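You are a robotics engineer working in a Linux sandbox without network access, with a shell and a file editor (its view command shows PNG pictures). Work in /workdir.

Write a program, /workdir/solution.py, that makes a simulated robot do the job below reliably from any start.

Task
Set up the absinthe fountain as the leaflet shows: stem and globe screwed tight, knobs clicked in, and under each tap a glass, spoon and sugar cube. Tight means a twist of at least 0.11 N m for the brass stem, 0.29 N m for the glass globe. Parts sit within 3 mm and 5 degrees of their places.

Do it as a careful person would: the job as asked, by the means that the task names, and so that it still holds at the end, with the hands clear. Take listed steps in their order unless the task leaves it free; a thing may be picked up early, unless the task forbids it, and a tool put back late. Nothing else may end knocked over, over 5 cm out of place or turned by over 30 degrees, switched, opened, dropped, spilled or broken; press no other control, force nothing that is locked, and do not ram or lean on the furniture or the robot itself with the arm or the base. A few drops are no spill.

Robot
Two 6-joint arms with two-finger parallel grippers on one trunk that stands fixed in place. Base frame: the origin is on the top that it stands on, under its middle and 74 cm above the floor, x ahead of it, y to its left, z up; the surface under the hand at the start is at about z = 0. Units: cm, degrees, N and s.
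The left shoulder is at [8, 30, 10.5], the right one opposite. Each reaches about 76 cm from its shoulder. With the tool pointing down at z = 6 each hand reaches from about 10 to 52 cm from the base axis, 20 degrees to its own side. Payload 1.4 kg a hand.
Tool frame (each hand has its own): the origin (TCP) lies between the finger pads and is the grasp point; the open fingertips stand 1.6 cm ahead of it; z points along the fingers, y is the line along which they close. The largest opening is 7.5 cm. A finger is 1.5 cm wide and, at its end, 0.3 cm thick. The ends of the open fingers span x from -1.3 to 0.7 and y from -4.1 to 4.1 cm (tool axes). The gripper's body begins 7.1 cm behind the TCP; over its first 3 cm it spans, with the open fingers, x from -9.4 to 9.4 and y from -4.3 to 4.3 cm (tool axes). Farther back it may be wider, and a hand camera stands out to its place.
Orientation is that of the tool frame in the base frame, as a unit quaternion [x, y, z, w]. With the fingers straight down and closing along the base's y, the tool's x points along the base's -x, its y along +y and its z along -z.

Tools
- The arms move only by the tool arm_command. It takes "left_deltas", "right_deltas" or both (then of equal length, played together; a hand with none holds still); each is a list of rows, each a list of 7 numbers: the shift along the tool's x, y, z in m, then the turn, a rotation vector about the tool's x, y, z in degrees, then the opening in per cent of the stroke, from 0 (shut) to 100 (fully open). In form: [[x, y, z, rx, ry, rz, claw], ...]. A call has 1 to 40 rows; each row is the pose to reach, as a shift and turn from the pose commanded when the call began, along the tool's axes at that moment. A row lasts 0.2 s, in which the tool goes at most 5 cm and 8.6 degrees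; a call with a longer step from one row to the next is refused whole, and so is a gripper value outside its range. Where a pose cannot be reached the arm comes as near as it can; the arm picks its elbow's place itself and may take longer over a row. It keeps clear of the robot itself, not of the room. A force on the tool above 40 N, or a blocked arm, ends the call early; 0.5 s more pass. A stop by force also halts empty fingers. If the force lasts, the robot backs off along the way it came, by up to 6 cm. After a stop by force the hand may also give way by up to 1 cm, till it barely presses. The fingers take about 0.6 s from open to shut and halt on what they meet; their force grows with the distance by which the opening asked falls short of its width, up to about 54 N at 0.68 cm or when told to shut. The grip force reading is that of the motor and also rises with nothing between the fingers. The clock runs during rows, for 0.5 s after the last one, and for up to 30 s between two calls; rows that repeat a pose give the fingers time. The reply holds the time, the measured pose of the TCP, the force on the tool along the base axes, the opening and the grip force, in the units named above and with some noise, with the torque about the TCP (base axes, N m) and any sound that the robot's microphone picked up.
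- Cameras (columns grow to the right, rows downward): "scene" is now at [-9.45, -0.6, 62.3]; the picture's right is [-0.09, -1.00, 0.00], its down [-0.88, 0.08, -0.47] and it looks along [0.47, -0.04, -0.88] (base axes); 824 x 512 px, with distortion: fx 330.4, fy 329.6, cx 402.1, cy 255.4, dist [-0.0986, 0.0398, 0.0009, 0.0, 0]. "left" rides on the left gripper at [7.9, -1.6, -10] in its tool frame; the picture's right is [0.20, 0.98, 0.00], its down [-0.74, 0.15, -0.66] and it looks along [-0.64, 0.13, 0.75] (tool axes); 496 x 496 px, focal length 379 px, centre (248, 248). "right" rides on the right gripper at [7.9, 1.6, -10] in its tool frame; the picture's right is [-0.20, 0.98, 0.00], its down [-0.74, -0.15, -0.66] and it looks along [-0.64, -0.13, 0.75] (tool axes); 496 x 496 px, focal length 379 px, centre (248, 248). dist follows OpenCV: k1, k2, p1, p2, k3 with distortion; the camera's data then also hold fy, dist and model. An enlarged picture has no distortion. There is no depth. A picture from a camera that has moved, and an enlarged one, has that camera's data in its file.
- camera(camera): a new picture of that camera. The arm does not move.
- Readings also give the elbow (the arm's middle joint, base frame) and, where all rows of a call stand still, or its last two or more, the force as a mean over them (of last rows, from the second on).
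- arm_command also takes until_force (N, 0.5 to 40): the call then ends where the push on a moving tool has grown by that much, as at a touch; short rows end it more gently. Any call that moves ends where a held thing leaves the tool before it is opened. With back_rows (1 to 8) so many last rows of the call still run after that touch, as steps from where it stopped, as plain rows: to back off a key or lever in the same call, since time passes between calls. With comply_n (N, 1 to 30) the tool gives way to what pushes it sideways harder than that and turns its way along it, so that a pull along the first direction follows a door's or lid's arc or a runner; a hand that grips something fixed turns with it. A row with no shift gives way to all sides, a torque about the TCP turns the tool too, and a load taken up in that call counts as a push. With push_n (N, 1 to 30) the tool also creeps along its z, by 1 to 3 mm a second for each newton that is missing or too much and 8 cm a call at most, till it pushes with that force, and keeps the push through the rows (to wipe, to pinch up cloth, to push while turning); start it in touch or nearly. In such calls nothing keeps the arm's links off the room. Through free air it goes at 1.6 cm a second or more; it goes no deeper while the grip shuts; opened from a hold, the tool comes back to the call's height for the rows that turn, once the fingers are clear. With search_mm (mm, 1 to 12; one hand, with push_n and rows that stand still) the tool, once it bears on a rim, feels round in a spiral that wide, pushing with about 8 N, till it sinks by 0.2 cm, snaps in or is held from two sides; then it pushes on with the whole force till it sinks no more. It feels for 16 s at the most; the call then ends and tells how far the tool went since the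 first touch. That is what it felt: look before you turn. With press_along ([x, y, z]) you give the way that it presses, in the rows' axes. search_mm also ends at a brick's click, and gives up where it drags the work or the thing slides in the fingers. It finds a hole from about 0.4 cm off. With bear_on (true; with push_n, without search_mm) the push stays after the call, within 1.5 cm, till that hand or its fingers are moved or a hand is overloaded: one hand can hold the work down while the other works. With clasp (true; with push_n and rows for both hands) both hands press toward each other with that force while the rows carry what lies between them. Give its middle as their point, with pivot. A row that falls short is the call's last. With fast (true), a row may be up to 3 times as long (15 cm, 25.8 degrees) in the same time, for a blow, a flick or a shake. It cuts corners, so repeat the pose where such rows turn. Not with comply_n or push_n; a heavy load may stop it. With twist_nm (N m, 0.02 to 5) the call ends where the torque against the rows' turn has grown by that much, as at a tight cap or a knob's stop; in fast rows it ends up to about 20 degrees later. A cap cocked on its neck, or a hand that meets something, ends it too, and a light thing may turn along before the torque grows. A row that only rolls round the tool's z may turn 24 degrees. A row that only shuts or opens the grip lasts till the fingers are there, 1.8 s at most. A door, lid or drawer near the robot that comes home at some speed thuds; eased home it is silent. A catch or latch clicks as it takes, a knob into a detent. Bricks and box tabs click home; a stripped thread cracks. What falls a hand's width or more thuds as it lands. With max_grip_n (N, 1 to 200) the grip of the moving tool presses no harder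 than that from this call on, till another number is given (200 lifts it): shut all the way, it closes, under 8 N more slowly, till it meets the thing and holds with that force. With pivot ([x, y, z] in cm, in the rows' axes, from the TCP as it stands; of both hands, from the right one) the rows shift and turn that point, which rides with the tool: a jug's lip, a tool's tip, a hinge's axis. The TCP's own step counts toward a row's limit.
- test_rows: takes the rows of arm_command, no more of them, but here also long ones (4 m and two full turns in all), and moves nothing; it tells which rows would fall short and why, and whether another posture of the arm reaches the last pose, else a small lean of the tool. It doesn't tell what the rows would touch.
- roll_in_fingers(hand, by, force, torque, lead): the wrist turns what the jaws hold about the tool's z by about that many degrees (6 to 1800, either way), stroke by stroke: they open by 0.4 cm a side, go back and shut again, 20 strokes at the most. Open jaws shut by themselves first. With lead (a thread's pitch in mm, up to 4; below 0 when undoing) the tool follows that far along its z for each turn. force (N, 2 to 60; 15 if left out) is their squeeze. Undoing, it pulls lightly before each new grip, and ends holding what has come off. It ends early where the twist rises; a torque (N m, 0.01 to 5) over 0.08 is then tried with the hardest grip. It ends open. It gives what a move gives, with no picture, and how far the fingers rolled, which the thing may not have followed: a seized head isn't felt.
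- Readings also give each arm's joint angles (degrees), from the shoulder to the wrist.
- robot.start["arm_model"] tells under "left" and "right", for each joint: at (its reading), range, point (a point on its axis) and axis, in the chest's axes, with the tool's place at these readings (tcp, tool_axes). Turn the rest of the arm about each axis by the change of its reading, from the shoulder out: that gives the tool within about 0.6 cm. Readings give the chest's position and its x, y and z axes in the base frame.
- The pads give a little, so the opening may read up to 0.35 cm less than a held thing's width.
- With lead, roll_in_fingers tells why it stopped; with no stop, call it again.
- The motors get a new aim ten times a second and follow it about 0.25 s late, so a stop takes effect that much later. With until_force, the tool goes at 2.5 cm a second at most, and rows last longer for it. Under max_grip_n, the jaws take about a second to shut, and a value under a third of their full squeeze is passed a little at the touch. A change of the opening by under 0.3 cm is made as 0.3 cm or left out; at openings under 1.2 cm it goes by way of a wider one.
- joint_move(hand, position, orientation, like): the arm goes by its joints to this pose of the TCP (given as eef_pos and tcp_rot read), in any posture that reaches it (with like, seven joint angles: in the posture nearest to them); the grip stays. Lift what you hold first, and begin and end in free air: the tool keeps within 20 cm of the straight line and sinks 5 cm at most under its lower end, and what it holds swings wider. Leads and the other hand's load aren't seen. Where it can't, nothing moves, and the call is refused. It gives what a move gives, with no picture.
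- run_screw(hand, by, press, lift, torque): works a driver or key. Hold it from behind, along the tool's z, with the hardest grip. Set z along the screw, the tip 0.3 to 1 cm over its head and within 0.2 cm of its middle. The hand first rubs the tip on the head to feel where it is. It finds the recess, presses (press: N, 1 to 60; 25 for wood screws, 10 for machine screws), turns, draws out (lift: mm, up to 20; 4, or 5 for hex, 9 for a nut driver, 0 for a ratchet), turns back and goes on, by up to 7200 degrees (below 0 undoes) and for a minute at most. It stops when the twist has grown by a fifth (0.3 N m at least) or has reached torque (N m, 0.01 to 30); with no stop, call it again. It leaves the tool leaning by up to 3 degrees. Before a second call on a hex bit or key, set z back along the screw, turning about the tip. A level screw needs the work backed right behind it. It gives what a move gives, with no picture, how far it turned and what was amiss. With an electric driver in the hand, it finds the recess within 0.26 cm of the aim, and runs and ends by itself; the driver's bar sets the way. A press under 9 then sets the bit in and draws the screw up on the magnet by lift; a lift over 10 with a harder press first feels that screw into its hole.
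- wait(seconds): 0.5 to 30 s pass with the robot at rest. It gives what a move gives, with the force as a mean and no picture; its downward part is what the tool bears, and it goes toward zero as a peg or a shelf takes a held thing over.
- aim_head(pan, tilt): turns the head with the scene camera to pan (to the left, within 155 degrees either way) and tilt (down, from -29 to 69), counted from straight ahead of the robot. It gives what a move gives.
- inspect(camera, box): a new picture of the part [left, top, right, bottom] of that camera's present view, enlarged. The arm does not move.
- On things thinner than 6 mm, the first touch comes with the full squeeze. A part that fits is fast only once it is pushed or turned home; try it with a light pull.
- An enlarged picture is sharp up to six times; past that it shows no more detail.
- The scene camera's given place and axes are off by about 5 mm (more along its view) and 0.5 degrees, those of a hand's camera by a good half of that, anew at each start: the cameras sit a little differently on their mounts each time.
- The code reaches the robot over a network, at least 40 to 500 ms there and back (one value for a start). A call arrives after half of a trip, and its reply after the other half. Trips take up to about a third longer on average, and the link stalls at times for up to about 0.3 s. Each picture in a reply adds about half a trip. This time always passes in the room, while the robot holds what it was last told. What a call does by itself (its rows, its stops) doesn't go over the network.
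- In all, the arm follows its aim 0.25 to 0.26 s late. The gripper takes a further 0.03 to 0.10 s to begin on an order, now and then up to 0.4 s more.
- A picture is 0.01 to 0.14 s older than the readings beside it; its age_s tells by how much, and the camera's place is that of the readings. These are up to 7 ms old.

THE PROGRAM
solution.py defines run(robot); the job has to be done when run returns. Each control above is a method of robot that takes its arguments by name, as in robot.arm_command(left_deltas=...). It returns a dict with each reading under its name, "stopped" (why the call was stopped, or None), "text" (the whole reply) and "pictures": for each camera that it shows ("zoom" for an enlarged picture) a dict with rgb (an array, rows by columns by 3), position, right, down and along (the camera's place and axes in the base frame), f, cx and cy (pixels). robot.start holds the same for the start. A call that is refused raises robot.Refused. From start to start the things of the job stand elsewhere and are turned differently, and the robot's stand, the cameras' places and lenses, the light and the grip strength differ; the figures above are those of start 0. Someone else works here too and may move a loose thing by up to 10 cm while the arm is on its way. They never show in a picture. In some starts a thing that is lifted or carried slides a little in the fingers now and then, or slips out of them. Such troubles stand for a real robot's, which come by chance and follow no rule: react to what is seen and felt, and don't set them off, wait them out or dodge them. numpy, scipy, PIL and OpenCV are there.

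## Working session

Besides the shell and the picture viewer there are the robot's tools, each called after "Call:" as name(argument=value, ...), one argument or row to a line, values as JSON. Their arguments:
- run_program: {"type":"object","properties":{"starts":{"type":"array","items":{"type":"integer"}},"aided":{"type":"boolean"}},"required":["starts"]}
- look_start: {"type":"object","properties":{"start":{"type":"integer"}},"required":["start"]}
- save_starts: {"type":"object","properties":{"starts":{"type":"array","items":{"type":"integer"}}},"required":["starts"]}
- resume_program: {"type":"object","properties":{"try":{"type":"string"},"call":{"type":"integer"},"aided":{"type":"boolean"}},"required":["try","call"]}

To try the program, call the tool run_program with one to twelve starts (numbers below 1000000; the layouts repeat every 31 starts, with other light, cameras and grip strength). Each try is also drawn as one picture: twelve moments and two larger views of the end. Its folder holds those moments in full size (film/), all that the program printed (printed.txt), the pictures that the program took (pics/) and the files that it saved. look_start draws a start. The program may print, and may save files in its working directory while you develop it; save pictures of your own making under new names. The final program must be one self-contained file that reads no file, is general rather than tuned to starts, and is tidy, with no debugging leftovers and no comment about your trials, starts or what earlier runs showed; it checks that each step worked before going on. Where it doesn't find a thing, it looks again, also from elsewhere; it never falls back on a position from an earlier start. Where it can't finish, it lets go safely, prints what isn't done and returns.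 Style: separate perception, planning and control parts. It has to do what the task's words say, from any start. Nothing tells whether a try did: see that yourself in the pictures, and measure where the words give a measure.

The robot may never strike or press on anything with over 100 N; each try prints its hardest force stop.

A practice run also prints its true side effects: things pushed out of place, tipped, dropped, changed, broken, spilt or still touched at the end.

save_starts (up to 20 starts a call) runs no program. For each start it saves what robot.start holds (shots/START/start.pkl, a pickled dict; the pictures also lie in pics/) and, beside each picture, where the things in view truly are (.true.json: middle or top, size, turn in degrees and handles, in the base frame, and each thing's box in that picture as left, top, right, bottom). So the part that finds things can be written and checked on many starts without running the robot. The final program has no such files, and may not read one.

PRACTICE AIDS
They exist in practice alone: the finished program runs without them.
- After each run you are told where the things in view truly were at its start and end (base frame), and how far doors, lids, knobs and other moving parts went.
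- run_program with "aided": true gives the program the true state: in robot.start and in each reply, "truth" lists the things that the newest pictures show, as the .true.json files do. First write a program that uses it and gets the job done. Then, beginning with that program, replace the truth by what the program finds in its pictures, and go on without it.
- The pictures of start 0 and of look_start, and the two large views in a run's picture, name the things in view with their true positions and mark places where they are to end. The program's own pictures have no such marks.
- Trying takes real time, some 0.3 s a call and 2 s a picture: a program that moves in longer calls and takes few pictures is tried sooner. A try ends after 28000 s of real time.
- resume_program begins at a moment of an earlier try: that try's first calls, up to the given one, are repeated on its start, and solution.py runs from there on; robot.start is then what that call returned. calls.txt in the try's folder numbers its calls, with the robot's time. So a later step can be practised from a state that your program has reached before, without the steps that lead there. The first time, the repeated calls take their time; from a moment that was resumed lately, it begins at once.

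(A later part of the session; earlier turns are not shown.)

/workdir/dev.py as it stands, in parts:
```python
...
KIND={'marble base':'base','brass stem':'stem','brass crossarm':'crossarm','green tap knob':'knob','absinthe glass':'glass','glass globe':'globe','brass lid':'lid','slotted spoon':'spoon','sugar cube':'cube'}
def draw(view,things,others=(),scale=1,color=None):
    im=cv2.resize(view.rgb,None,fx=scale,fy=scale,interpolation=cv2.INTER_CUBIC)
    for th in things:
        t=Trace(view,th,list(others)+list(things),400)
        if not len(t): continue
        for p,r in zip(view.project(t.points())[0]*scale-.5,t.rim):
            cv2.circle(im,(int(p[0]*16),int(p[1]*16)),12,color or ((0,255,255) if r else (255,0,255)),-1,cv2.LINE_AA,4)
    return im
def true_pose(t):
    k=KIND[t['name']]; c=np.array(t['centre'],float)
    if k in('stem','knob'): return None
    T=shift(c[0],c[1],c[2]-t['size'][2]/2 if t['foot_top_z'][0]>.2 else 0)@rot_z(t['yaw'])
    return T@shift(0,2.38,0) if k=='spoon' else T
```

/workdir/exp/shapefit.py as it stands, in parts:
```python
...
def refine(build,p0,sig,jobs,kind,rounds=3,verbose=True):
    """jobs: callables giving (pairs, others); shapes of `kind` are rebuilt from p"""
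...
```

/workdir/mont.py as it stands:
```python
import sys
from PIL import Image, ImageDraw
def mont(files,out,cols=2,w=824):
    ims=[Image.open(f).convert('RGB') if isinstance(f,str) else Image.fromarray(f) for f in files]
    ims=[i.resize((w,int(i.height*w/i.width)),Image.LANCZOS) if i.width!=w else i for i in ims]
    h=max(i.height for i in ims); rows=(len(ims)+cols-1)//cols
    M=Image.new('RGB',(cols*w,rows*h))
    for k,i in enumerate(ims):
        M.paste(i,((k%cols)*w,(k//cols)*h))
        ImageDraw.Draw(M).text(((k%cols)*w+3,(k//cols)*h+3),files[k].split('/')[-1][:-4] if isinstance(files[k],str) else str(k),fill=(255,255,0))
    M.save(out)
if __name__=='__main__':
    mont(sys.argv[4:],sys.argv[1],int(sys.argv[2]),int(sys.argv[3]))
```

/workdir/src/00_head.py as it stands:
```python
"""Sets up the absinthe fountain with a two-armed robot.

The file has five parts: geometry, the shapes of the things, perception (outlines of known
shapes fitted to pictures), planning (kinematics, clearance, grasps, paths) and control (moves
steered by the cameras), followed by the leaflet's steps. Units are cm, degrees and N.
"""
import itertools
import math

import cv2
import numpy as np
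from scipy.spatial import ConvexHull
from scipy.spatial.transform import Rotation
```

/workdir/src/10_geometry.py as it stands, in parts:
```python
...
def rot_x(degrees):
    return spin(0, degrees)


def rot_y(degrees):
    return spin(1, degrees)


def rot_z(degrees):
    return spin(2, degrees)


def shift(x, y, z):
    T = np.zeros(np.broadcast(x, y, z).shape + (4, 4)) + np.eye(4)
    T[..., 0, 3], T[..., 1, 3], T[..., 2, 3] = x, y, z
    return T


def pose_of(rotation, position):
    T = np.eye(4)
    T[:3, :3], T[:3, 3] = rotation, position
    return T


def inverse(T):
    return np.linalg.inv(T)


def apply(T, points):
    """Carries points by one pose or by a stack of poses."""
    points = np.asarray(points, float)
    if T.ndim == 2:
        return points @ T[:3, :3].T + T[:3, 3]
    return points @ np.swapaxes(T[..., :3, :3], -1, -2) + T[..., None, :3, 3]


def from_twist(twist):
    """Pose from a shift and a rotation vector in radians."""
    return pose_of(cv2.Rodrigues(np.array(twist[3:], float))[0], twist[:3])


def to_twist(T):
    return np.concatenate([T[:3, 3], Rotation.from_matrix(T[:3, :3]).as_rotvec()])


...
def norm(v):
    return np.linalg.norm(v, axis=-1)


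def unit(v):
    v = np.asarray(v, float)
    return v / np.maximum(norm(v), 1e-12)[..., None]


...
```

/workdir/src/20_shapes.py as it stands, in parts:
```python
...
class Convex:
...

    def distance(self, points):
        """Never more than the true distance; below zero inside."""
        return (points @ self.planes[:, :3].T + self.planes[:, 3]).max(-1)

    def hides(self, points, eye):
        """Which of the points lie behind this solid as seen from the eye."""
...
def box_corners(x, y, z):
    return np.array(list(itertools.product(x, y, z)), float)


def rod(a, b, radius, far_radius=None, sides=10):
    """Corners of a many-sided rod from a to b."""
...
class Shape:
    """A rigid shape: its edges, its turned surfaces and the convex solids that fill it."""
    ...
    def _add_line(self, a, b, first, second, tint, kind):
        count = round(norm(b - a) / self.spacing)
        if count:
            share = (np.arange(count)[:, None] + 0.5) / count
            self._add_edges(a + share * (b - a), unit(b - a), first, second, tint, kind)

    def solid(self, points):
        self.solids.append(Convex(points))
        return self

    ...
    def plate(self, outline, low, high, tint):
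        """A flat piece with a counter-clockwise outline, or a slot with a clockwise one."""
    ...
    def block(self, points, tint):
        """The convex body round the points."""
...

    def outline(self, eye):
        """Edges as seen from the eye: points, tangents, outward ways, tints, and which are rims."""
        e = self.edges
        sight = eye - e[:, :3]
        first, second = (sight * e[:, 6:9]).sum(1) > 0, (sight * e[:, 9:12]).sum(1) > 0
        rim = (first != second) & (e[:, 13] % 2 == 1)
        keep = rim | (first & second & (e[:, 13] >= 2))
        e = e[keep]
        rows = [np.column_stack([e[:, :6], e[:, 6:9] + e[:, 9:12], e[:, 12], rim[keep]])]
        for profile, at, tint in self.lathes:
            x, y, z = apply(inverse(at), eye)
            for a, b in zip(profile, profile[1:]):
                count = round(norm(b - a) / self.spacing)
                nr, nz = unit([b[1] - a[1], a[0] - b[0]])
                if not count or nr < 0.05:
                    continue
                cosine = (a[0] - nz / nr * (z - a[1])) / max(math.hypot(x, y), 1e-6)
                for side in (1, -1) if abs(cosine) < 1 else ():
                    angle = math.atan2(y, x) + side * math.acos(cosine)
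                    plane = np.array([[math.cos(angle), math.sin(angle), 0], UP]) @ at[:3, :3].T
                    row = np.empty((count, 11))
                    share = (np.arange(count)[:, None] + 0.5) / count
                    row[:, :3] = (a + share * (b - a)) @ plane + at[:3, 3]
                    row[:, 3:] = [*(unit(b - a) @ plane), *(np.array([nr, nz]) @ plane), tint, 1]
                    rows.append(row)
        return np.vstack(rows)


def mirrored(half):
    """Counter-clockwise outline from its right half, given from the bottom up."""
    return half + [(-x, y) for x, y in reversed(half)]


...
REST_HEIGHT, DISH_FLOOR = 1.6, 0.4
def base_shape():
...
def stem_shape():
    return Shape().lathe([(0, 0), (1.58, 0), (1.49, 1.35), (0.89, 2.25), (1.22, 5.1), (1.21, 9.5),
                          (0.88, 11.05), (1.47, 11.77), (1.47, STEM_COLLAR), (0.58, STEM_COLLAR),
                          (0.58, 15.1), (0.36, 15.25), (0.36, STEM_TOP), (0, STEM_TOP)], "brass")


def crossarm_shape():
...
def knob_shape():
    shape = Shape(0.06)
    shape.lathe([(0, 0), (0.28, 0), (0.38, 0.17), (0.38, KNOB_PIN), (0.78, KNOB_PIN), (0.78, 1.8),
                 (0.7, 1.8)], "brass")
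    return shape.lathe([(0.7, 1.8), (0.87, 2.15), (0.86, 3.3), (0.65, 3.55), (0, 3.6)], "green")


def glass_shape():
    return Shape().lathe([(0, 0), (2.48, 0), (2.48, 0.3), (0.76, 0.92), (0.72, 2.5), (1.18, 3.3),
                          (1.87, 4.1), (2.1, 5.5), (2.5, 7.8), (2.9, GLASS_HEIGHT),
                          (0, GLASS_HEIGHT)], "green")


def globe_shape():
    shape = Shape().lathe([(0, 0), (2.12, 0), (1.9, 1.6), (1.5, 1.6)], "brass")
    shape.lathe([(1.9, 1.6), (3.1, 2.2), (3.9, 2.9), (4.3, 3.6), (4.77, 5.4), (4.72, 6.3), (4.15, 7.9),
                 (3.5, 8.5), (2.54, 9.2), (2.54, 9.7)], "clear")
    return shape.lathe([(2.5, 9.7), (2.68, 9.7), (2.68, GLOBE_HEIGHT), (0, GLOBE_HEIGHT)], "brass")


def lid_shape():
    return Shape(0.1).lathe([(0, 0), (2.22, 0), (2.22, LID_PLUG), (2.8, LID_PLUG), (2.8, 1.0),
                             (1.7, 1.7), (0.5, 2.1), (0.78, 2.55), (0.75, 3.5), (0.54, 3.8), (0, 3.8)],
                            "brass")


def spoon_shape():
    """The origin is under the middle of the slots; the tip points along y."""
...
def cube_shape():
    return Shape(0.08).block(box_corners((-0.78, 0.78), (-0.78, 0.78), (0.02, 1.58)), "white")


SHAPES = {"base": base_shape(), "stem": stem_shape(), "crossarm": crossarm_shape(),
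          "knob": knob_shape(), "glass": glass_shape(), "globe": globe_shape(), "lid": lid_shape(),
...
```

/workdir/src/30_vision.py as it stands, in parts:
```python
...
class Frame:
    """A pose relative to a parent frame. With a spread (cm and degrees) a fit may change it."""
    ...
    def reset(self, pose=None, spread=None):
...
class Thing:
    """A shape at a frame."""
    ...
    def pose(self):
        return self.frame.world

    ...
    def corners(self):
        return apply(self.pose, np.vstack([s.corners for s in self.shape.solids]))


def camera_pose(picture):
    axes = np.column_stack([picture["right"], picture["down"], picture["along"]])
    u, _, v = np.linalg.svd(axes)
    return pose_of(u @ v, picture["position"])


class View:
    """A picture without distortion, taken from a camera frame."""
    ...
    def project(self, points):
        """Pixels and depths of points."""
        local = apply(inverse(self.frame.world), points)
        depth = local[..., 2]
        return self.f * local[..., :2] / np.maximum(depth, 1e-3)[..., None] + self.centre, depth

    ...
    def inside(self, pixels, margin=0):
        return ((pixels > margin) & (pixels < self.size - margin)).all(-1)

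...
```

View /workdir/pics/a.png

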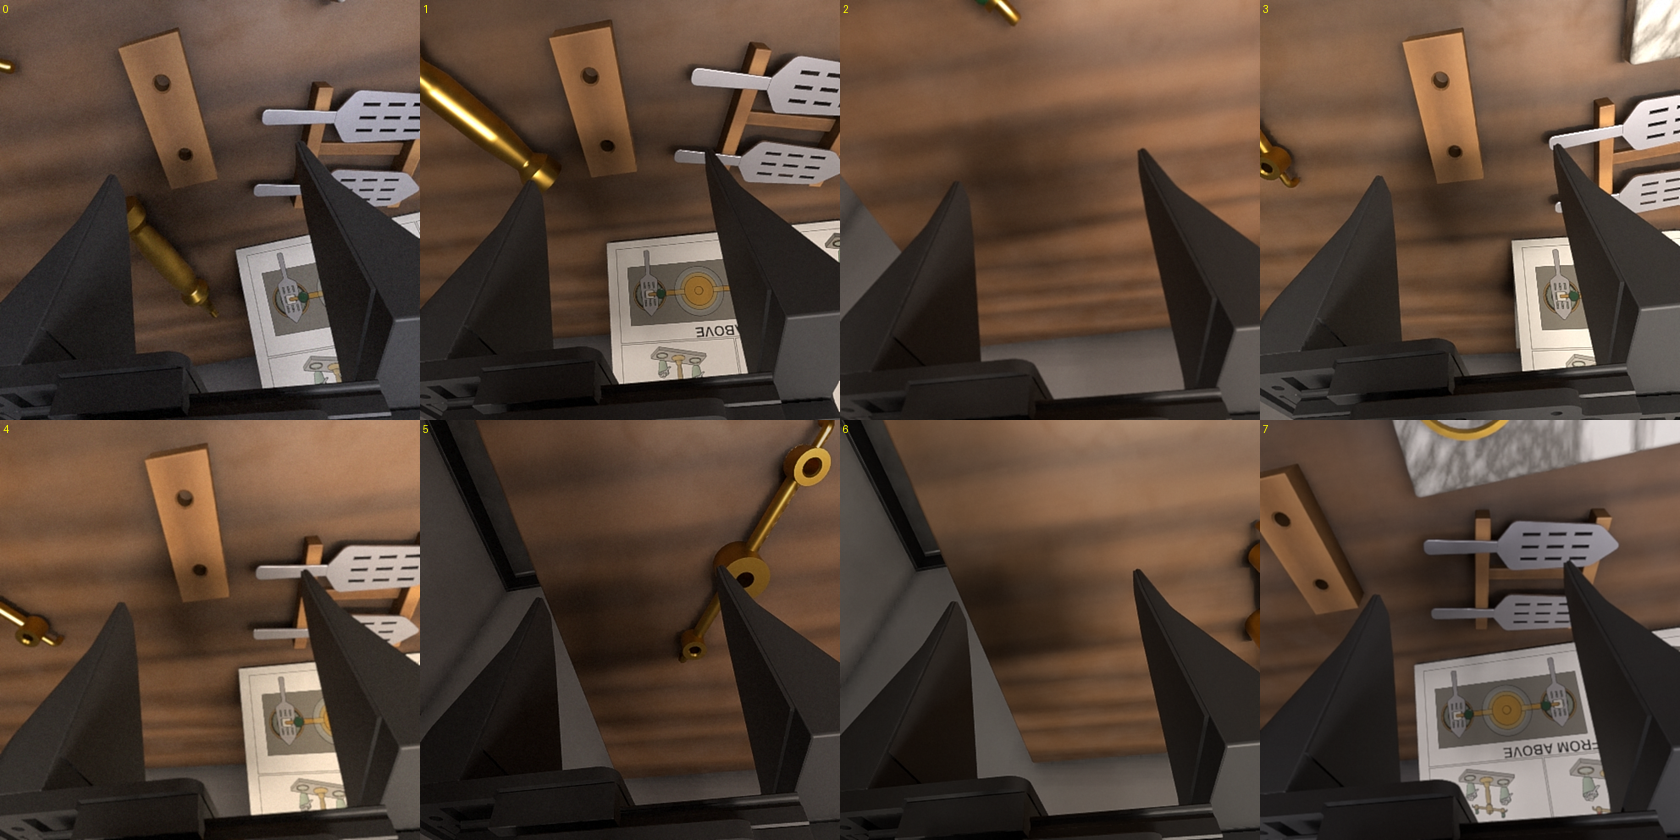

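```bash
cd /workdir; python - <<'E'
s=open('src/20_shapes.py').read()
s=s.replace('''    def outline(self, eye):''','''    def loft(self, sections, tint):
        """A body through counter-clockwise cross sections, given from its root to its free end."""
        sections = np.array(sections, float)
        for low, high in zip(sections, sections[1:]):
            across = np.roll(low + high, -1, 0) - (low + high)
            sides = unit(np.cross(across, high - low + np.roll(high - low, -1, 0)))
            for a, b, side, before in zip(low, high, sides, np.roll(sides, 1, 0)):
                self._add_line(a, b, side, before, tint, 1)
            self.solid(np.vstack([low, high]))
        for a, b, side in zip(high, np.roll(high, -1, 0), sides):
            self._add_line(a, b, side, UP, tint, 1)
        return self

    def outline(self, eye):''')
open('src/20_shapes.py','w').write(s)
E
cat > exp/f6.py <<'E'
from shapefit import *
Z=[-5,-3,-1.5,0,1.0,1.6]
P0=np.array([[.75,-7.3,.5,2.7],[.75,-4.3,.3,1.7],[.75,-2.75,.1,.95],[.75,-1.4,0,.5],[.72,-.75,0,.38],[.7,-.35,0,.3]])
def fingers(p,w=7.5):
    s=Shape(.1)
    for side in (1,-1):
        secs=[[(xt,side*(w/2+yi),z),(xt,side*(w/2+yo),z),(xb,side*(w/2+yo),z),(xb,side*(w/2+yi),z)][::side] for z,(xt,xb,yi,yo) in zip(Z,np.reshape(p,(-1,4)))]
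        s.loft(secs,'dark')
    return s
if __name__=='__main__':
    jobs=[]
    body=Thing('body',Frame(),Shape().solid(box_corners((-9.4,.9),(-4.6,4.6),(-9,-6.3))))
    for s in range(16):
      st=pickle.load(open(f'shots/{s}/start.pkl','rb'))
      for h in ('left','right'):
        p=st['pictures'][h]; T=pose_of(Rotation.from_quat(st[h+'_tcp_rot']).as_matrix(),st[h+'_eef_pos'])
        jobs.append(([(View(p,Frame(inverse(T)@camera_pose(p),(.25,.25))),Thing('f',Frame(),fingers(P0)))],[body]))
    sig=np.full((6,4),.2); sig[:,0]=.05; sig[3:,2]=.01; sig[5,0]=.01; sig[:2,1]=.6
    p=refine(fingers,P0.ravel(),sig.ravel(),jobs,'f',6,False); print(p.reshape(-1,4))
    E=np.array([to_twist(inverse(j[0][0][0].frame.expected)@j[0][0][0].frame.pose)*[1,1,1,57,57,57] for j in jobs]); print(E.mean(0),E.std(0),E[::2].mean(0),E[1::2].mean(0))
    print(np.array([j[0][0][0].frame.pose[:3,3] for j in jobs[1::2]]).std(0),np.array([j[0][0][0].frame.expected[:3,3] for j in jobs[1::2]]).std(0))
    mont([draw(j[0][0][0],[j[0][0][1]],[body],2)[250:] for j in jobs[4:8]],'pics/a.png',2,840)
E
PYTHONPATH=$PYTHONPATH:exp python exp/f6.py
```

```text
  sd [0.03 0.34 0.08 0.03 0.02 0.05 0.01 0.03 0.02 0.04 0.01 0.02 0.02 0.04 0.01 0.02 0.02 0.04 0.01 0.02 0.01 0.04 0.01 0.01]
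[[ 0.78 -6.7   0.42  2.3 ]
 [ 0.79 -4.41  0.19  1.47]
 [ 0.81 -3.08  0.1   0.8 ]
 [ 0.74 -1.72  0.01  0.53]
 [ 0.78 -0.85  0.    0.34]
 [ 0.69 -0.35  0.02  0.28]]
[-0.05 -0.2   0.08  0.07 -0.01 -0.04] [0.23 0.13 0.41 0.1  0.07 0.13] [-0.01 -0.19 -0.02  0.09 -0.02 -0.11] [-0.1  -0.21  0.18  0.04 -0.01  0.04]
[0.23 0.21 0.27] [0.07 0.09 0.03]
```

View /workdir/pics/a.png

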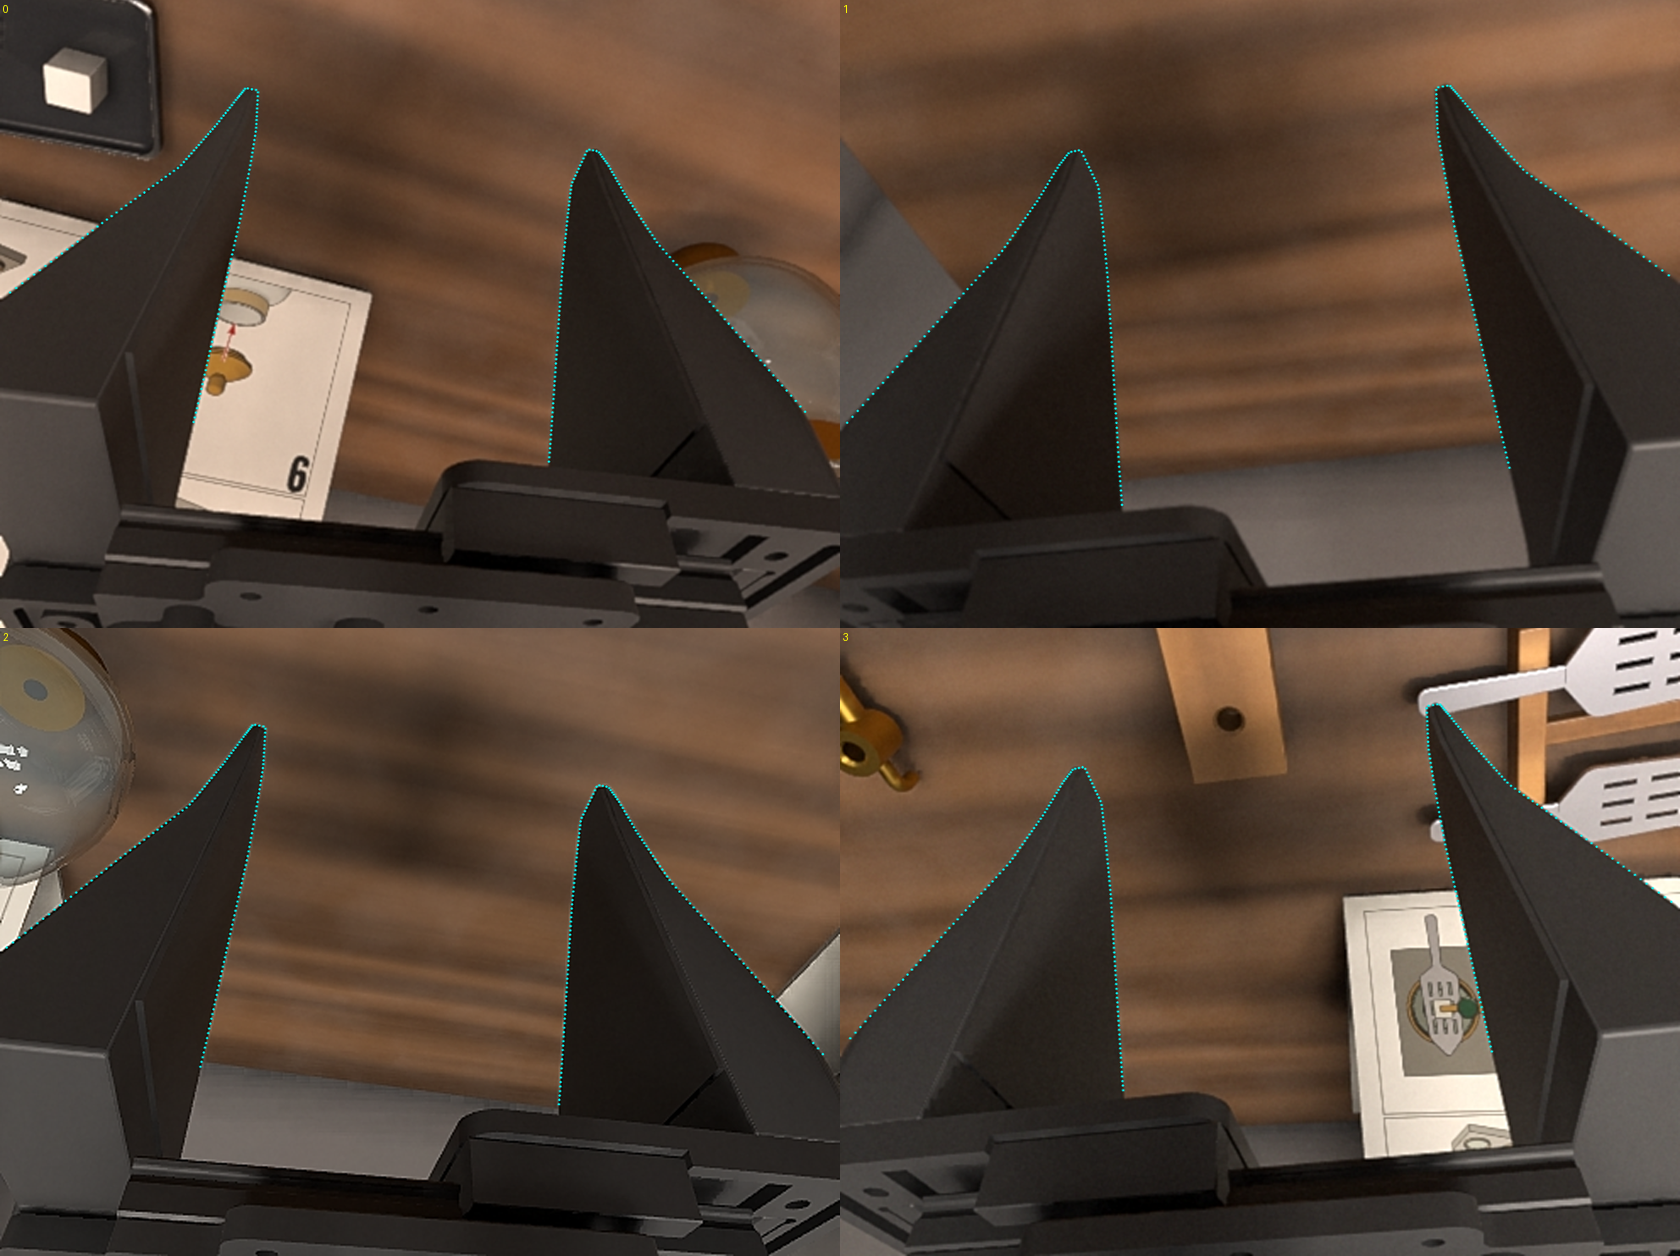

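```bash
cd /workdir; python - <<'E'
import json,collections
D=collections.defaultdict(list)
for s in range(16):
    seen=set()
    for c in ('scene','left','right'):
        for t in json.load(open(f'shots/{s}/pics/000_{c}.true.json'))['things']:
            k=(t['name'],tuple(t['centre']))
            if k in seen: continue
            seen.add(k); D[t['name'],tuple(t['size'])].append((s,*t['centre'][:2],int(t['yaw'])))
for k,v in D.items():
    if k[0].split()[-1] not in('stem','crossarm','lid','globe','glass','spoon','knob','cube','pick'): print(k,' '.join('%d:(%g,%g,%d)'%x for x in v))
E
grep -h -i leaflet runs/*/printed.txt | head -5; python - <<'E'
import pickle
for s in (3,10,1):
    truth=pickle.load(open(f'/workdir/runs/006_start{s}/out.pkl','rb'))[0]
    print([(t['name'],t['centre'],t['size'],t['yaw'],t['tilt']) for t in truth if t['name'].split()[-1] not in('stem','crossarm','lid','globe','glass','spoon','knob','cube','pick','base')])
E
```

```text
('marble base', (28.0, 11.5, 5.1)) 0:(24.1,-12,123) 1:(24,-1.8,86) 2:(31.5,11.7,-94) 3:(32.7,-6.1,-89) 4:(20.1,-7.5,108) 5:(31.8,24.4,-94) 6:(29.9,18,-94) 7:(32.6,-18.8,-90) 8:(32.7,11.1,-89) 9:(15.4,2.3,-88) 10:(32.1,2.1,-85) 11:(23.2,-50.1,0) 12:(22.7,-4.4,177) 13:(18.7,21.2,-92) 14:(33.5,4.1,-91) 15:(31.8,-10.1,-90)
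('small wooden block', (10.0, 3.6, 2.0)) 0:(40.5,-31.5,0) 1:(40.5,-31.5,0) 2:(40.5,-11.5,0) 3:(40.5,-31.5,0) 4:(40.5,-31.5,0) 5:(40.5,-1.5,0) 6:(40.5,-1.5,0) 8:(40.5,-11.5,0) 9:(40.5,-21.5,0) 10:(40.5,-21.5,0) 12:(40.5,-31.5,0) 14:(40.5,-21.5,0) 15:(40.5,-31.5,0)
('spoon rest', (8.8, 9.6, 1.6)) 0:(46.6,-18.9,-105) 1:(43.9,-18.4,-105) 3:(45.7,-16.6,-85) 4:(47.6,-20,-96) 5:(45.7,14,-86) 6:(47.1,11.3,-97) 7:(46,-26.1,-101) 8:(46,2.9,-90) 9:(43.6,-7.2,-68) 10:(46.2,-8.7,-91) 12:(45.7,-18,-100) 13:(45.1,14.1,-92) 14:(47,-4.7,-87) 15:(45.1,-14,-83)
('pick block', (20.0, 4.5, 2.6)) 0:(33.5,51,0) 1:(33.5,51,0) 3:(33.5,51,0) 4:(33.5,51,0) 12:(33.5,51,0) 14:(33.5,61,0) 15:(33.5,51,0)
('sugar dish', (10.0, 7.0, 0.8)) 2:(47.3,15.8,-82) 5:(45.9,28.8,-98) 6:(43.6,35.2,-85) 8:(47.5,19.9,-83) 9:(47.6,13.3,-92) 10:(47.6,8.4,-88) 11:(42.6,-31.4,-58) 13:(39.3,27.4,-74) 14:(48,12.6,-89)
('fountain leaflet', (42.0, 19.3, 26.5)) 2:(64.5,10.8,-89) 5:(62.8,18.3,-89) 6:(63.6,22,-90) 13:(63.8,24.1,-92)
('black stand', (27.0, 7.0, 3.2)) 11:(29.5,35,-90)
[('small wooden block', [40.5, -31.5, 1.0], [10.0, 3.6, 2.0], 0.0, 0)]
[]
[]
```

```bash
cd /workdir; python - <<'E'
s=open('src/00_head.py').read()
s=s.replace('import itertools','import functools\nimport itertools').replace('from scipy.spatial import ConvexHull','from scipy.sparse.csgraph import dijkstra\nfrom scipy.spatial import ConvexHull')
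open('src/00_head.py','w').write(s)
s=open('src/20_shapes.py').read()
s=s.replace('''    def distance(self, points):
        """Never more than the true distance; below zero inside."""
        return (points @ self.planes[:, :3].T + self.planes[:, 3]).max(-1)

''','')
s=s.replace('''    def outline(self, eye):''','''    @functools.cached_property
    def corners(self):
        return np.vstack([solid.corners for solid in self.solids])

    @functools.cached_property
    def bounds(self):
        return np.array([self.corners.min(0), self.corners.max(0)])

    @functools.cached_property
    def skin(self):
        """Points spread thinly through the shape."""
        points = np.vstack([self.corners] + [(s.corners[:, None] * k + s.corners * (1 - k)).reshape(-1, 3)
                                             for s in self.solids for k in (0.25, 0.5)])
        cell = max(0.8, min(self.bounds[1] - self.bounds[0]) / 4)
        return points[np.unique(np.round(points / cell), axis=0, return_index=True)[1]]

    def distance(self, points):
        """From points to the shape; never more than the true distance, and below zero inside."""
        return np.min([(points @ s.planes[:, :3].T + s.planes[:, 3]).max(-1) for s in self.solids], 0)

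    def outline(self, eye):''')
a=s.index('SHAPES = {')
s=s[:a]+'''def rest_shape():
    shape = Shape(0.15).block(box_corners((-3.4, 3.4), (-0.5, 0.5), (0, 0.8)), "wood")
    for x in (-3.9, 3.9):
        shape.block(box_corners((x - 0.5, x + 0.5), (-4.8, 4.8), (0, REST_HEIGHT)), "wood")
    return shape


def dish_shape():
    half = [(4.3, -3.5), (4.8, -3.3), (5, -2.8), (5, 2.8), (4.8, 3.3), (4.3, 3.5)]
    shape = Shape(0.15).plate(mirrored(half), 0, 0.8, "dark")
    for x, y, z in (((-5, 5), (-3.5, 3.5), DISH_FLOOR), ((-5, 5), (-3.5, -3), 0.8), ((-5, 5), (3, 3.5), 0.8),
                    ((-5, -4.5), (-3.5, 3.5), 0.8), ((4.5, 5), (-3.5, 3.5), 0.8)):
        shape.solid(box_corners(x, y, (0, z)))
    return shape


def leaflet_shape():
    """The board faces toward -x; the origin is under the middle of its lower edge."""
    shape = Shape(0.5).block([(x, y, z) for x, z in ((0, 0.3), (0.2, 0.2), (13.4, 26.5), (13.6, 26.4))
                              for y in (-21, 21)], "white")
    return shape.solid([(x, y, z) for x, z in ((1, 0), (19.3, 0), (14, 26)) for y in (-20.8, 20.8)])


def pick_block_shape():
    shape = Shape(0.25).block(box_corners((-10, 10), (-2.25, 2.25), (0, 2.6)), "dark")
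    return shape.solid(box_corners((-9, 9), (-0.9, 0.9), (2.6, 13.2)))


SHAPES = {"base": base_shape(), "stem": stem_shape(), "crossarm": crossarm_shape(),
          "knob": knob_shape(), "glass": glass_shape(), "globe": globe_shape(), "lid": lid_shape(),
          "spoon": spoon_shape(), "cube": cube_shape(), "rest": rest_shape(), "dish": dish_shape(),
          "block": Shape(0.15).block(box_corners((-5, 5), (-1.8, 1.8), (0, 2)), "wood"),
          "leaflet": leaflet_shape(), "pick block": pick_block_shape()}

# Cross sections of a finger in the tool frame: z, the two limits of x, and the two limits of y
# counted from the gripping face.
FINGER = np.array([[-6.5, 0.78, -9.4, 0.6, 2.7], [-5, 0.78, -6.7, 0.42, 2.3], [-3, 0.79, -4.41, 0.19, 1.47],
                   [-1.5, 0.8, -3.08, 0.1, 0.8], [0, 0.76, -1.72, 0.01, 0.53], [1, 0.76, -0.85, 0, 0.34],
                   [1.6, 0.7, -0.35, 0.01, 0.28]])
OPENING = 7.5


@functools.cache
def fingers_shape(width):
    shape = Shape(0.1)
    for side in (1, -1):
        shape.loft([[(x, side * (width / 2 + y), z) for x, y in ((a, c), (a, d), (b, d), (b, c))][::side]
                    for z, a, b, c, d in FINGER[1:]], "dark")
    return shape


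@functools.cache
def finger_balls(width):
    """Balls (x, y, z, radius) that fill both fingers."""
    balls = []
    for z in (1.45, 1.0, 0.5, -0.1, -0.9, -1.8, -2.9, -4.1, -5.4):
        front, back, inner, outer = (np.interp(z, FINGER[:, 0], FINGER[:, i]) for i in range(1, 5))
        radius = (outer - inner) / 2
        for x in np.linspace(front - radius, back + radius, int((front - back) / (3.2 * radius)) + 1):
            balls += [(x, side * (width / 2 + inner + radius), z, radius) for side in (1, -1)]
    return np.array(balls)


def hand_balls(side):
    """Balls that fill the gripper's body, its motor and its camera."""
    body = [(x, y, -7.8, 1.8) for x in (-8.2, -5.6, -3, -0.4) for y in (-4, -1.4, 1.4, 4)]
    motor = [(-4.4, 0, z, 3.6) for z in (-11.5, -14.5, -17.5, -20)] + [(-8.3, 0, -10.2, 2)]
    stalk = [(x, -0.15 * side * (x + 2), -12.3, 1.1) for x in (0.5, 2.8, 5.1)]
    return np.array(body + motor + stalk + [(8.7, -1.75 * side, -11.3, 2.5)])


def hand_shape(side):
    shape = Shape().solid(box_corners((-9.4, 0.9), (-5, 5), (-9, -6.2)))
    shape.solid(rod((-4.4, 0, -9), (-4.4, 0, -20), 3.2))
    shape.solid(rod((-1.6, 0, -12.5), (7, -1.5 * side, -12), 0.7))
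    return shape.solid(rod((8.7, -1.75 * side, -13.2), (8.7, -1.75 * side, -9.8), 2))


# The links of an arm as rods in their own frames: link, one end, the other end, radius.
LINKS = [(1, (0, 0, 0), (0, 0, 26.4), 4.3), (2, (0, 0, 0), (-6, 0, 3), 4.8),
         (2, (-6, 0, 0), (-6, 0, 24.5), 3.8), (3, (0, 0, 0), (0, 0, 7.4), 4.3)]
'''
open('src/20_shapes.py','w').write(s)
s=open('src/30_vision.py').read()
s=s.replace('apply(self.pose, np.vstack([s.corners for s in self.shape.solids]))','apply(self.pose, self.shape.corners)')
open('src/30_vision.py','w').write(s)
E
cat > src/40_arm.py <<'E'


# ------------------------------------------------------------------------------------------------
# Planning: the arms
# ------------------------------------------------------------------------------------------------

LOWER = np.array([-140, -88, 22, -88, -88, -118.0])
UPPER = np.array([140, 118, 175, 88, 88, 118.0])
RAISED = np.array([0, -10, 80, 40, 0, 0.0])
PARKED = np.array([0, -55, 135, -20, 0, 0.0])
UPPER_ARM, FOREARM, WRIST = np.array([0, 0, 26.4]), np.array([-6, 0, 24.5]), np.array([0, 0, 7.4])
TOOL = np.array([4.4, 0, 16.63])

# How far an arm may be off its readings: its foot's place and lean, then its six joints.
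ARM_SPREAD = np.array([0.8, 0.6, 0.4, 0.5, 0.7, 0.3, 0.6, 0.6, 0.8, 2.2, 1.5, 2.0])
ARM_PLAY = np.diag(np.square([0.08] * 3 + [math.radians(0.25)] * 3))


def link_frames(foot, q):
    """The frames of the six links and of the tool, for any number of postures."""
    q = np.moveaxis(np.asarray(q, float), -1, 0)
    joints = [rot_z(q[0]), shift(2, 0, 0) @ rot_y(q[1]), shift(*UPPER_ARM) @ rot_y(q[2]),
              shift(*FOREARM) @ rot_y(q[3]), shift(*WRIST) @ rot_x(q[4]), rot_z(q[5]), shift(*TOOL)]
    return list(itertools.accumulate(joints, np.matmul, initial=foot))[1:]


def joint_angles(T):
    """The postures that put the tool at poses given from the arm's foot; NaN where there is none."""
    wrist = T[..., :3, 3] - T[..., :3, :3] @ TOOL
    swing = np.degrees(np.arctan2(wrist[..., 1], wrist[..., 0]))
    M = rot_z(-swing) @ T
    pitch = (np.arctan2(M[..., 0, 2], M[..., 2, 2]) + 1) % (2 * np.pi) - 1
    out = norm(wrist[..., :2])
    ahead, high = out - 2 - WRIST[2] * np.sin(pitch), wrist[..., 2] - WRIST[2] * np.cos(pitch)
    a, b = norm(UPPER_ARM), norm(FOREARM)
    cosine = (ahead ** 2 + high ** 2 - a * a - b * b) / (2 * a * b)
    bend = np.arccos(np.where((np.abs(cosine) < 1) & (out > 8), cosine, np.nan))
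    shoulder = np.arctan2(ahead, high) - np.arctan2(b * np.sin(bend), a + b * np.cos(bend))
    elbow = bend + math.atan2(-FOREARM[0], FOREARM[2])
    rest = [shoulder, elbow, pitch - shoulder - elbow, -np.arcsin(np.clip(M[..., 1, 2], -1, 1)),
            np.arctan2(M[..., 1, 0], M[..., 1, 1])]
    return np.stack([swing] + [np.degrees(angle) for angle in rest], -1)


def joint_room(q):
    """Degrees left to the nearest joint limit; below zero for a posture that cannot be taken."""
    return np.nan_to_num(np.minimum(q - LOWER, UPPER - q).min(-1), nan=-99)


class Arm:
    """One arm: its readings, and what the cameras have shown about where it truly is."""

    def __init__(self, name, side):
        self.name, self.side = name, side
        self.foot = shift(6, 30 * side, 10.5)
        self.error, self.doubt = np.zeros(len(ARM_SPREAD)), np.diag(ARM_SPREAD ** 2)
        self.frame = Frame()
        self.lens = Frame(parent=self.frame)
        self.q = self.reading = self.width = self.held = None
        self.opening = OPENING
        self.hand = Thing("hand", self.frame, hand_shape(side))
        self.link_shapes = [Shape().solid(rod(a - 0.7 * r * unit(np.subtract(b, a)),
                                              b + 0.7 * r * unit(np.subtract(b, a)), r))
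                            for _, a, b, r in LINKS]

    def read(self, reply):
        j, sign = reply[self.name + "_joint angles"], -self.side
        self.q = np.array([sign * j[0], j[1], j[3], j[4], sign * (j[5] - 90), sign * j[6]])
        self.reading = pose_of(Rotation.from_quat(reply[self.name + "_tcp_rot"]).as_matrix(),
                               reply[self.name + "_eef_pos"])
        self.width = reply[self.name + "_width"]
        self.frame.reset(self.present())

    def true_foot(self, error):
        return self.foot @ from_twist(np.concatenate([error[:3], np.radians(error[3:6])]))

    def links(self, q):
        return link_frames(self.true_foot(self.error), q + self.error[6:])

    def tool(self, q):
        """Where the tool truly is when the joints read q."""
        return self.links(q)[-1]

    def as_read(self, q):
        return link_frames(self.foot, q)[-1]

    def present(self):
        """The tool's true pose now. Its reading is finer than those of the joints."""
        return self.tool(self.q) @ inverse(self.as_read(self.q)) @ self.reading

    def solve(self, T):
        return joint_angles(inverse(self.true_foot(self.error)) @ T) - self.error[6:]

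    def _sensitivity(self):
        back = inverse(self.tool(self.q))
        nudged = [self.error + 0.01 * way for way in np.eye(len(self.error))]
        return np.column_stack([to_twist(back @ link_frames(self.true_foot(e), self.q + e[6:])[-1]) / 0.01
                                for e in nudged])

    def loosen(self):
        """Frees the tool's frame for a fit, as far as it is in doubt."""
        J = self._sensitivity()
        self.frame.reset(self.present(), J @ self.doubt @ J.T + ARM_PLAY)

    def learn(self):
        """Takes what a fit made of the tool's frame into the arm's model."""
        frame = self.frame
        gain = self.doubt @ self._sensitivity().T @ np.linalg.inv(frame.covariance)
        self.error = self.error + gain @ to_twist(inverse(frame.expected) @ frame.pose)
        self.doubt = self.doubt - gain @ (frame.covariance - frame.posterior) @ gain.T
        self.doubt = self.doubt + np.diag((0.02 * ARM_SPREAD) ** 2)

    def fingers(self):
        return Thing("fingers", self.frame, fingers_shape(round(self.width, 1)))

    def body(self):
        """The arm as it stands now, as things."""
        frames = self.links(self.q)
        return [self.hand, self.fingers()] + [Thing("link", Frame(frames[link[0]]), shape)
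                                              for link, shape in zip(LINKS, self.link_shapes)]
E
cat > src/45_room.py <<'E'


# ------------------------------------------------------------------------------------------------
# Planning: clearance and paths
# ------------------------------------------------------------------------------------------------

TRAVEL_GAP = 1.5     # kept from everything on the way
FAR = 4.0            # clearances are not told apart beyond this
POLE = Thing("pole", Frame(), Shape().solid(rod((0, 0, 0), (0, 0, 56), 4)).solid(rod((0, 0, 0), (0, 0, 2), 6))
             .solid(rod((0, 0, 52), (0, 0, 72), 13)))
ARM_FOOT = Shape().solid(rod((0, 0, -10.5), (0, 0, 4), 5.5)).solid(box_corners((-6, 6), (-10, 10), (-10.5, -9)))


def link_balls():
    rows = []
    for link, a, b, radius in LINKS:
        count = int(norm(np.subtract(b, a)) / radius) + 2
        rows.append((link, np.linspace(a, b, count), np.full(count, radius)))
    return rows


LINK_BALLS = link_balls()


def distances(things, points, radii):
    """The least distance from each row of balls to the things and the table."""
    least = np.minimum((points[..., 2] - radii).min(-1), FAR)
    low, high = (points - radii[:, None]).min(1) - FAR, (points + radii[:, None]).max(1) + FAR
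    for thing in things:
        corners = thing.corners()
        rows = np.flatnonzero(((low < corners.max(0)) & (high > corners.min(0))).all(1))
        if len(rows):
            local = apply(inverse(thing.pose), points[rows])
            outside = np.maximum(np.maximum(thing.shape.bounds[0] - local, local - thing.shape.bounds[1]), 0)
            boxed = norm(outside) - radii
            row, ball = np.nonzero(boxed < least[rows, None].clip(0.01))
            found = thing.shape.distance(local[row, ball]) - radii[ball]
            np.minimum.at(least, rows[row], np.where(outside[row, ball].any(1),
                                                     np.maximum(found, boxed[row, ball]), found))
    return least


class Space:
    """The free space of one arm among things that stand still."""

    def __init__(self, arm, things):
        self.arm, self.things = arm, list(things) + [POLE]
        self.own_foot = Thing("foot", Frame(arm.foot), ARM_FOOT)

    def clearance(self, q, width, load=None):
        """For each posture, the least distance of the arm, and of a load's points, from anything."""
        q = np.atleast_2d(q)
        result = np.full(len(q), -9.0)
        good = joint_room(q) > 1.5
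        if not good.any():
            return result
        frames = self.arm.links(q[good])
        balls = [finger_balls(round(width, 1)), hand_balls(self.arm.side)]
        balls = np.vstack(balls + ([] if load is None else [np.column_stack([load, np.zeros(len(load))])]))
        hand, radii = apply(frames[-1], balls[:, :3]), balls[:, 3]
        links = [apply(frames[link], centres) for link, centres, _ in LINK_BALLS]
        limbs = np.concatenate([links[0][:, 2:]] + links[1:], 1)
        limb_radii = np.concatenate([r for _, _, r in LINK_BALLS])[2:]
        from_shoulder = apply(inverse(frames[1]), hand)
        from_shoulder[..., 2] -= from_shoulder[..., 2].clip(0, UPPER_ARM[2])
        result[good] = np.min([distances(self.things + [self.own_foot], hand, radii),
                               distances(self.things, limbs, limb_radii) - 0.5,
                               (norm(from_shoulder) - radii).min(1) - LINKS[0][3] - 1], 0)
        return result

    def levelled(self, q, upright):
        """Postures near q in which a way given in the tool frame points straight up."""
        if upright is None:
            return q
        T = self.arm.tool(q)
        way = T[:, :3, :3] @ upright
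        turn = unit(np.cross(way, UP)) * np.arccos(way[:, 2:].clip(-1, 1))
        T[:, :3, :3] = Rotation.from_rotvec(turn).as_matrix() @ T[:, :3, :3]
        return self.arm.solve(T)

    def leg(self, a, b, upright):
        """Postures from a to b, close enough together for a check."""
        share = np.linspace(0, 1, int(np.abs(b - a) @ [0.5, 0.5, 0.4, 0.25, 0.2, 0.12]) + 3)[:, None]
        q = a + share * (b - a)
        level = self.levelled(q, upright)
        return level + (1 - share) * (a - level[0]) + share * (b - level[-1])

    def path(self, start, goal, width, load=None, upright=None):
        """Legs of postures that lead from start to goal, or None."""
        random = np.random.default_rng(0)
        ends = np.array([start, goal])
        end_gaps = self.clearance(ends, width, load)
        end_points = self.arm.tool(ends)[:, :3, 3]

        def free(q):
            if not np.isfinite(q).all() or np.abs(np.diff(q, axis=0)).max() > 20:
                return False
            away = norm(self.arm.tool(q)[:, None, :3, 3] - end_points)
            needed = np.minimum((end_gaps - 0.15 + 0.25 * away).min(1), TRAVEL_GAP)
            return (self.clearance(q, width, load) >= needed)[1:-1].all()

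        if free(self.leg(start, goal, upright)):
            return [self.leg(start, goal, upright)]
        for count in (120, 400):
            share = random.random((3 * count, 1)) * 1.6 - 0.3
            nodes = start + share.clip(0, 1) * (goal - start)
            nodes += random.normal(size=nodes.shape) * random.random(share.shape) * [35, 25, 25, 35, 30, 30]
            nodes[:, 1] -= 25 * random.random(len(nodes))
            nodes = self.levelled(nodes.clip(LOWER + 4, UPPER - 4), upright)
            nodes = np.vstack([ends, nodes[self.clearance(nodes, width, load) > TRAVEL_GAP + 0.8][:count]])
            costs = norm((nodes[:, None] - nodes) * [1, 1, 0.8, 0.5, 0.4, 0.3])
            costs = costs + costs ** 2 / 300 + 12
            legs = {}
            for _ in range(count):
                before = dijkstra(costs, indices=1, return_predecessors=True)[1]
                if before[0] < 0:
                    break
                route = [0]
                while route[-1] != 1:
                    route.append(before[route[-1]])
                for i, j in zip(route, route[1:]):
                    if (i, j) not in legs:
                        leg = self.leg(nodes[i], nodes[j], upright)
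                        if not free(leg):
                            costs[i, j] = costs[j, i] = np.inf
                            break
                        legs[i, j] = leg
                else:
                    return [legs[pair] for pair in zip(route, route[1:])]
        return None
E
cat > exp/h1.py <<'E'
from dev import *
truth,scene,heads,out=pickle.load(open(f'runs/006_start3/out.pkl','rb'))
A={'left':Arm('left',1),'right':Arm('right',-1)}
for h,T,q,cmd,z,k in out[::12]: print(gap(A[h].tool(q),T),A[h].solve(T)-q)
print(len(finger_balls(3.0)),{k:len(s.skin) for k,s in SHAPES.items()})
st=pickle.load(open('shots/3/start.pkl','rb'))
for a in A.values(): a.read(st)
def lying(t): 
    k=KIND[t['name']]; L={'stem':16.3,'knob':3.6}[k]
    return shift(*t['centre'])@rot_z(t['yaw'])@rot_y(t['tilt'])@shift(0,0,-L/2)
things=[Thing(KIND[t['name']],Frame(lying(t) if true_pose(t) is None else true_pose(t))) for t in truth if t['name'] in KIND]
a=A['right']; S=Space(a,things+A['left'].body())
q=np.random.uniform(LOWER,UPPER,(1000,6)); t=time.time(); c=S.clearance(q,5); print(time.time()-t,(c>0).mean())
print(S.clearance([a.q,RAISED,PARKED],7.5))
q1=a.solve(shift(22,-20,6)@rot_y(170)); q2=a.solve(shift(20,12,16)@rot_z(70)@rot_y(130)); print(S.clearance([q1,q2],3))
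t=time.time(); p=S.path(q1,q2,3); print(time.time()-t,[len(l) for l in p])
from kin_view import *
E
sed -i '$d' exp/h1.py; python exp/h1.py; python - <<'E'
from dev import *
ims=[]
for s in (0,5):
    st=pickle.load(open(f'shots/{s}/start.pkl','rb')); p=st['pictures']['scene']
    K=np.array([[p['f'],0,p['cx']-.5],[0,p['fy'],p['cy']-.5],[0,0,1]]); im=cv2.undistort(p['rgb'],K,np.array(p['dist']))
    v=View(dict(p,rgb=im),Frame(camera_pose(p))); im=cv2.resize(im,None,fx=2,fy=2)
    for n,sd in (('left',1),('right',-1)):
        a=Arm(n,sd); a.read(st)
        for t in a.body()+[POLE,Thing('f',Frame(a.foot),ARM_FOOT)]:
            for so in t.shape.solids:
                px,d=v.project(apply(t.pose,so.corners))
                if d.min()>3: cv2.polylines(im,[cv2.convexHull((px*2).astype(np.int32))],True,(0,255,255),1)
    ims.append(im)
mont(ims[:1],'pics/a.png',1,1400)
E
```

```text
(np.float64(0.02385805227304556), 0.07005209504649584) [ 0.07 -0.03  0.06 -0.08  0.06  0.01]
(np.float64(0.02581625387111427), 0.0635948656952462) [-0.05 -0.02 -0.03  0.05 -0.07 -0.03]
(np.float64(0.023440249935130483), 0.06061258526415316) [-0.01  0.03 -0.    0.04 -0.01  0.01]
(np.float64(0.012680231702686678), 0.05534070483052337) [0.03 0.   0.   0.01 0.03 0.08]
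(np.float64(0.018753730817514823), 0.10473311491085587) [ 0.03 -0.07  0.05 -0.05  0.09  0.06]
(np.float64(0.03081711458452363), 0.10493657600614412) [ 0.01 -0.02  0.    0.08  0.02 -0.08]
60 {'base': 113, 'stem': 217, 'crossarm': 223, 'knob': 29, 'glass': 124, 'globe': 94, 'lid': 101, 'spoon': 57, 'cube': 27, 'rest': 104, 'dish': 37, 'block': 63, 'leaflet': 51, 'pick block': 121}
0.05589628219604492 0.442
[3.5 3.5 3.5]
[1.5 3.5]
0.05238842964172363 [20, 39]
```

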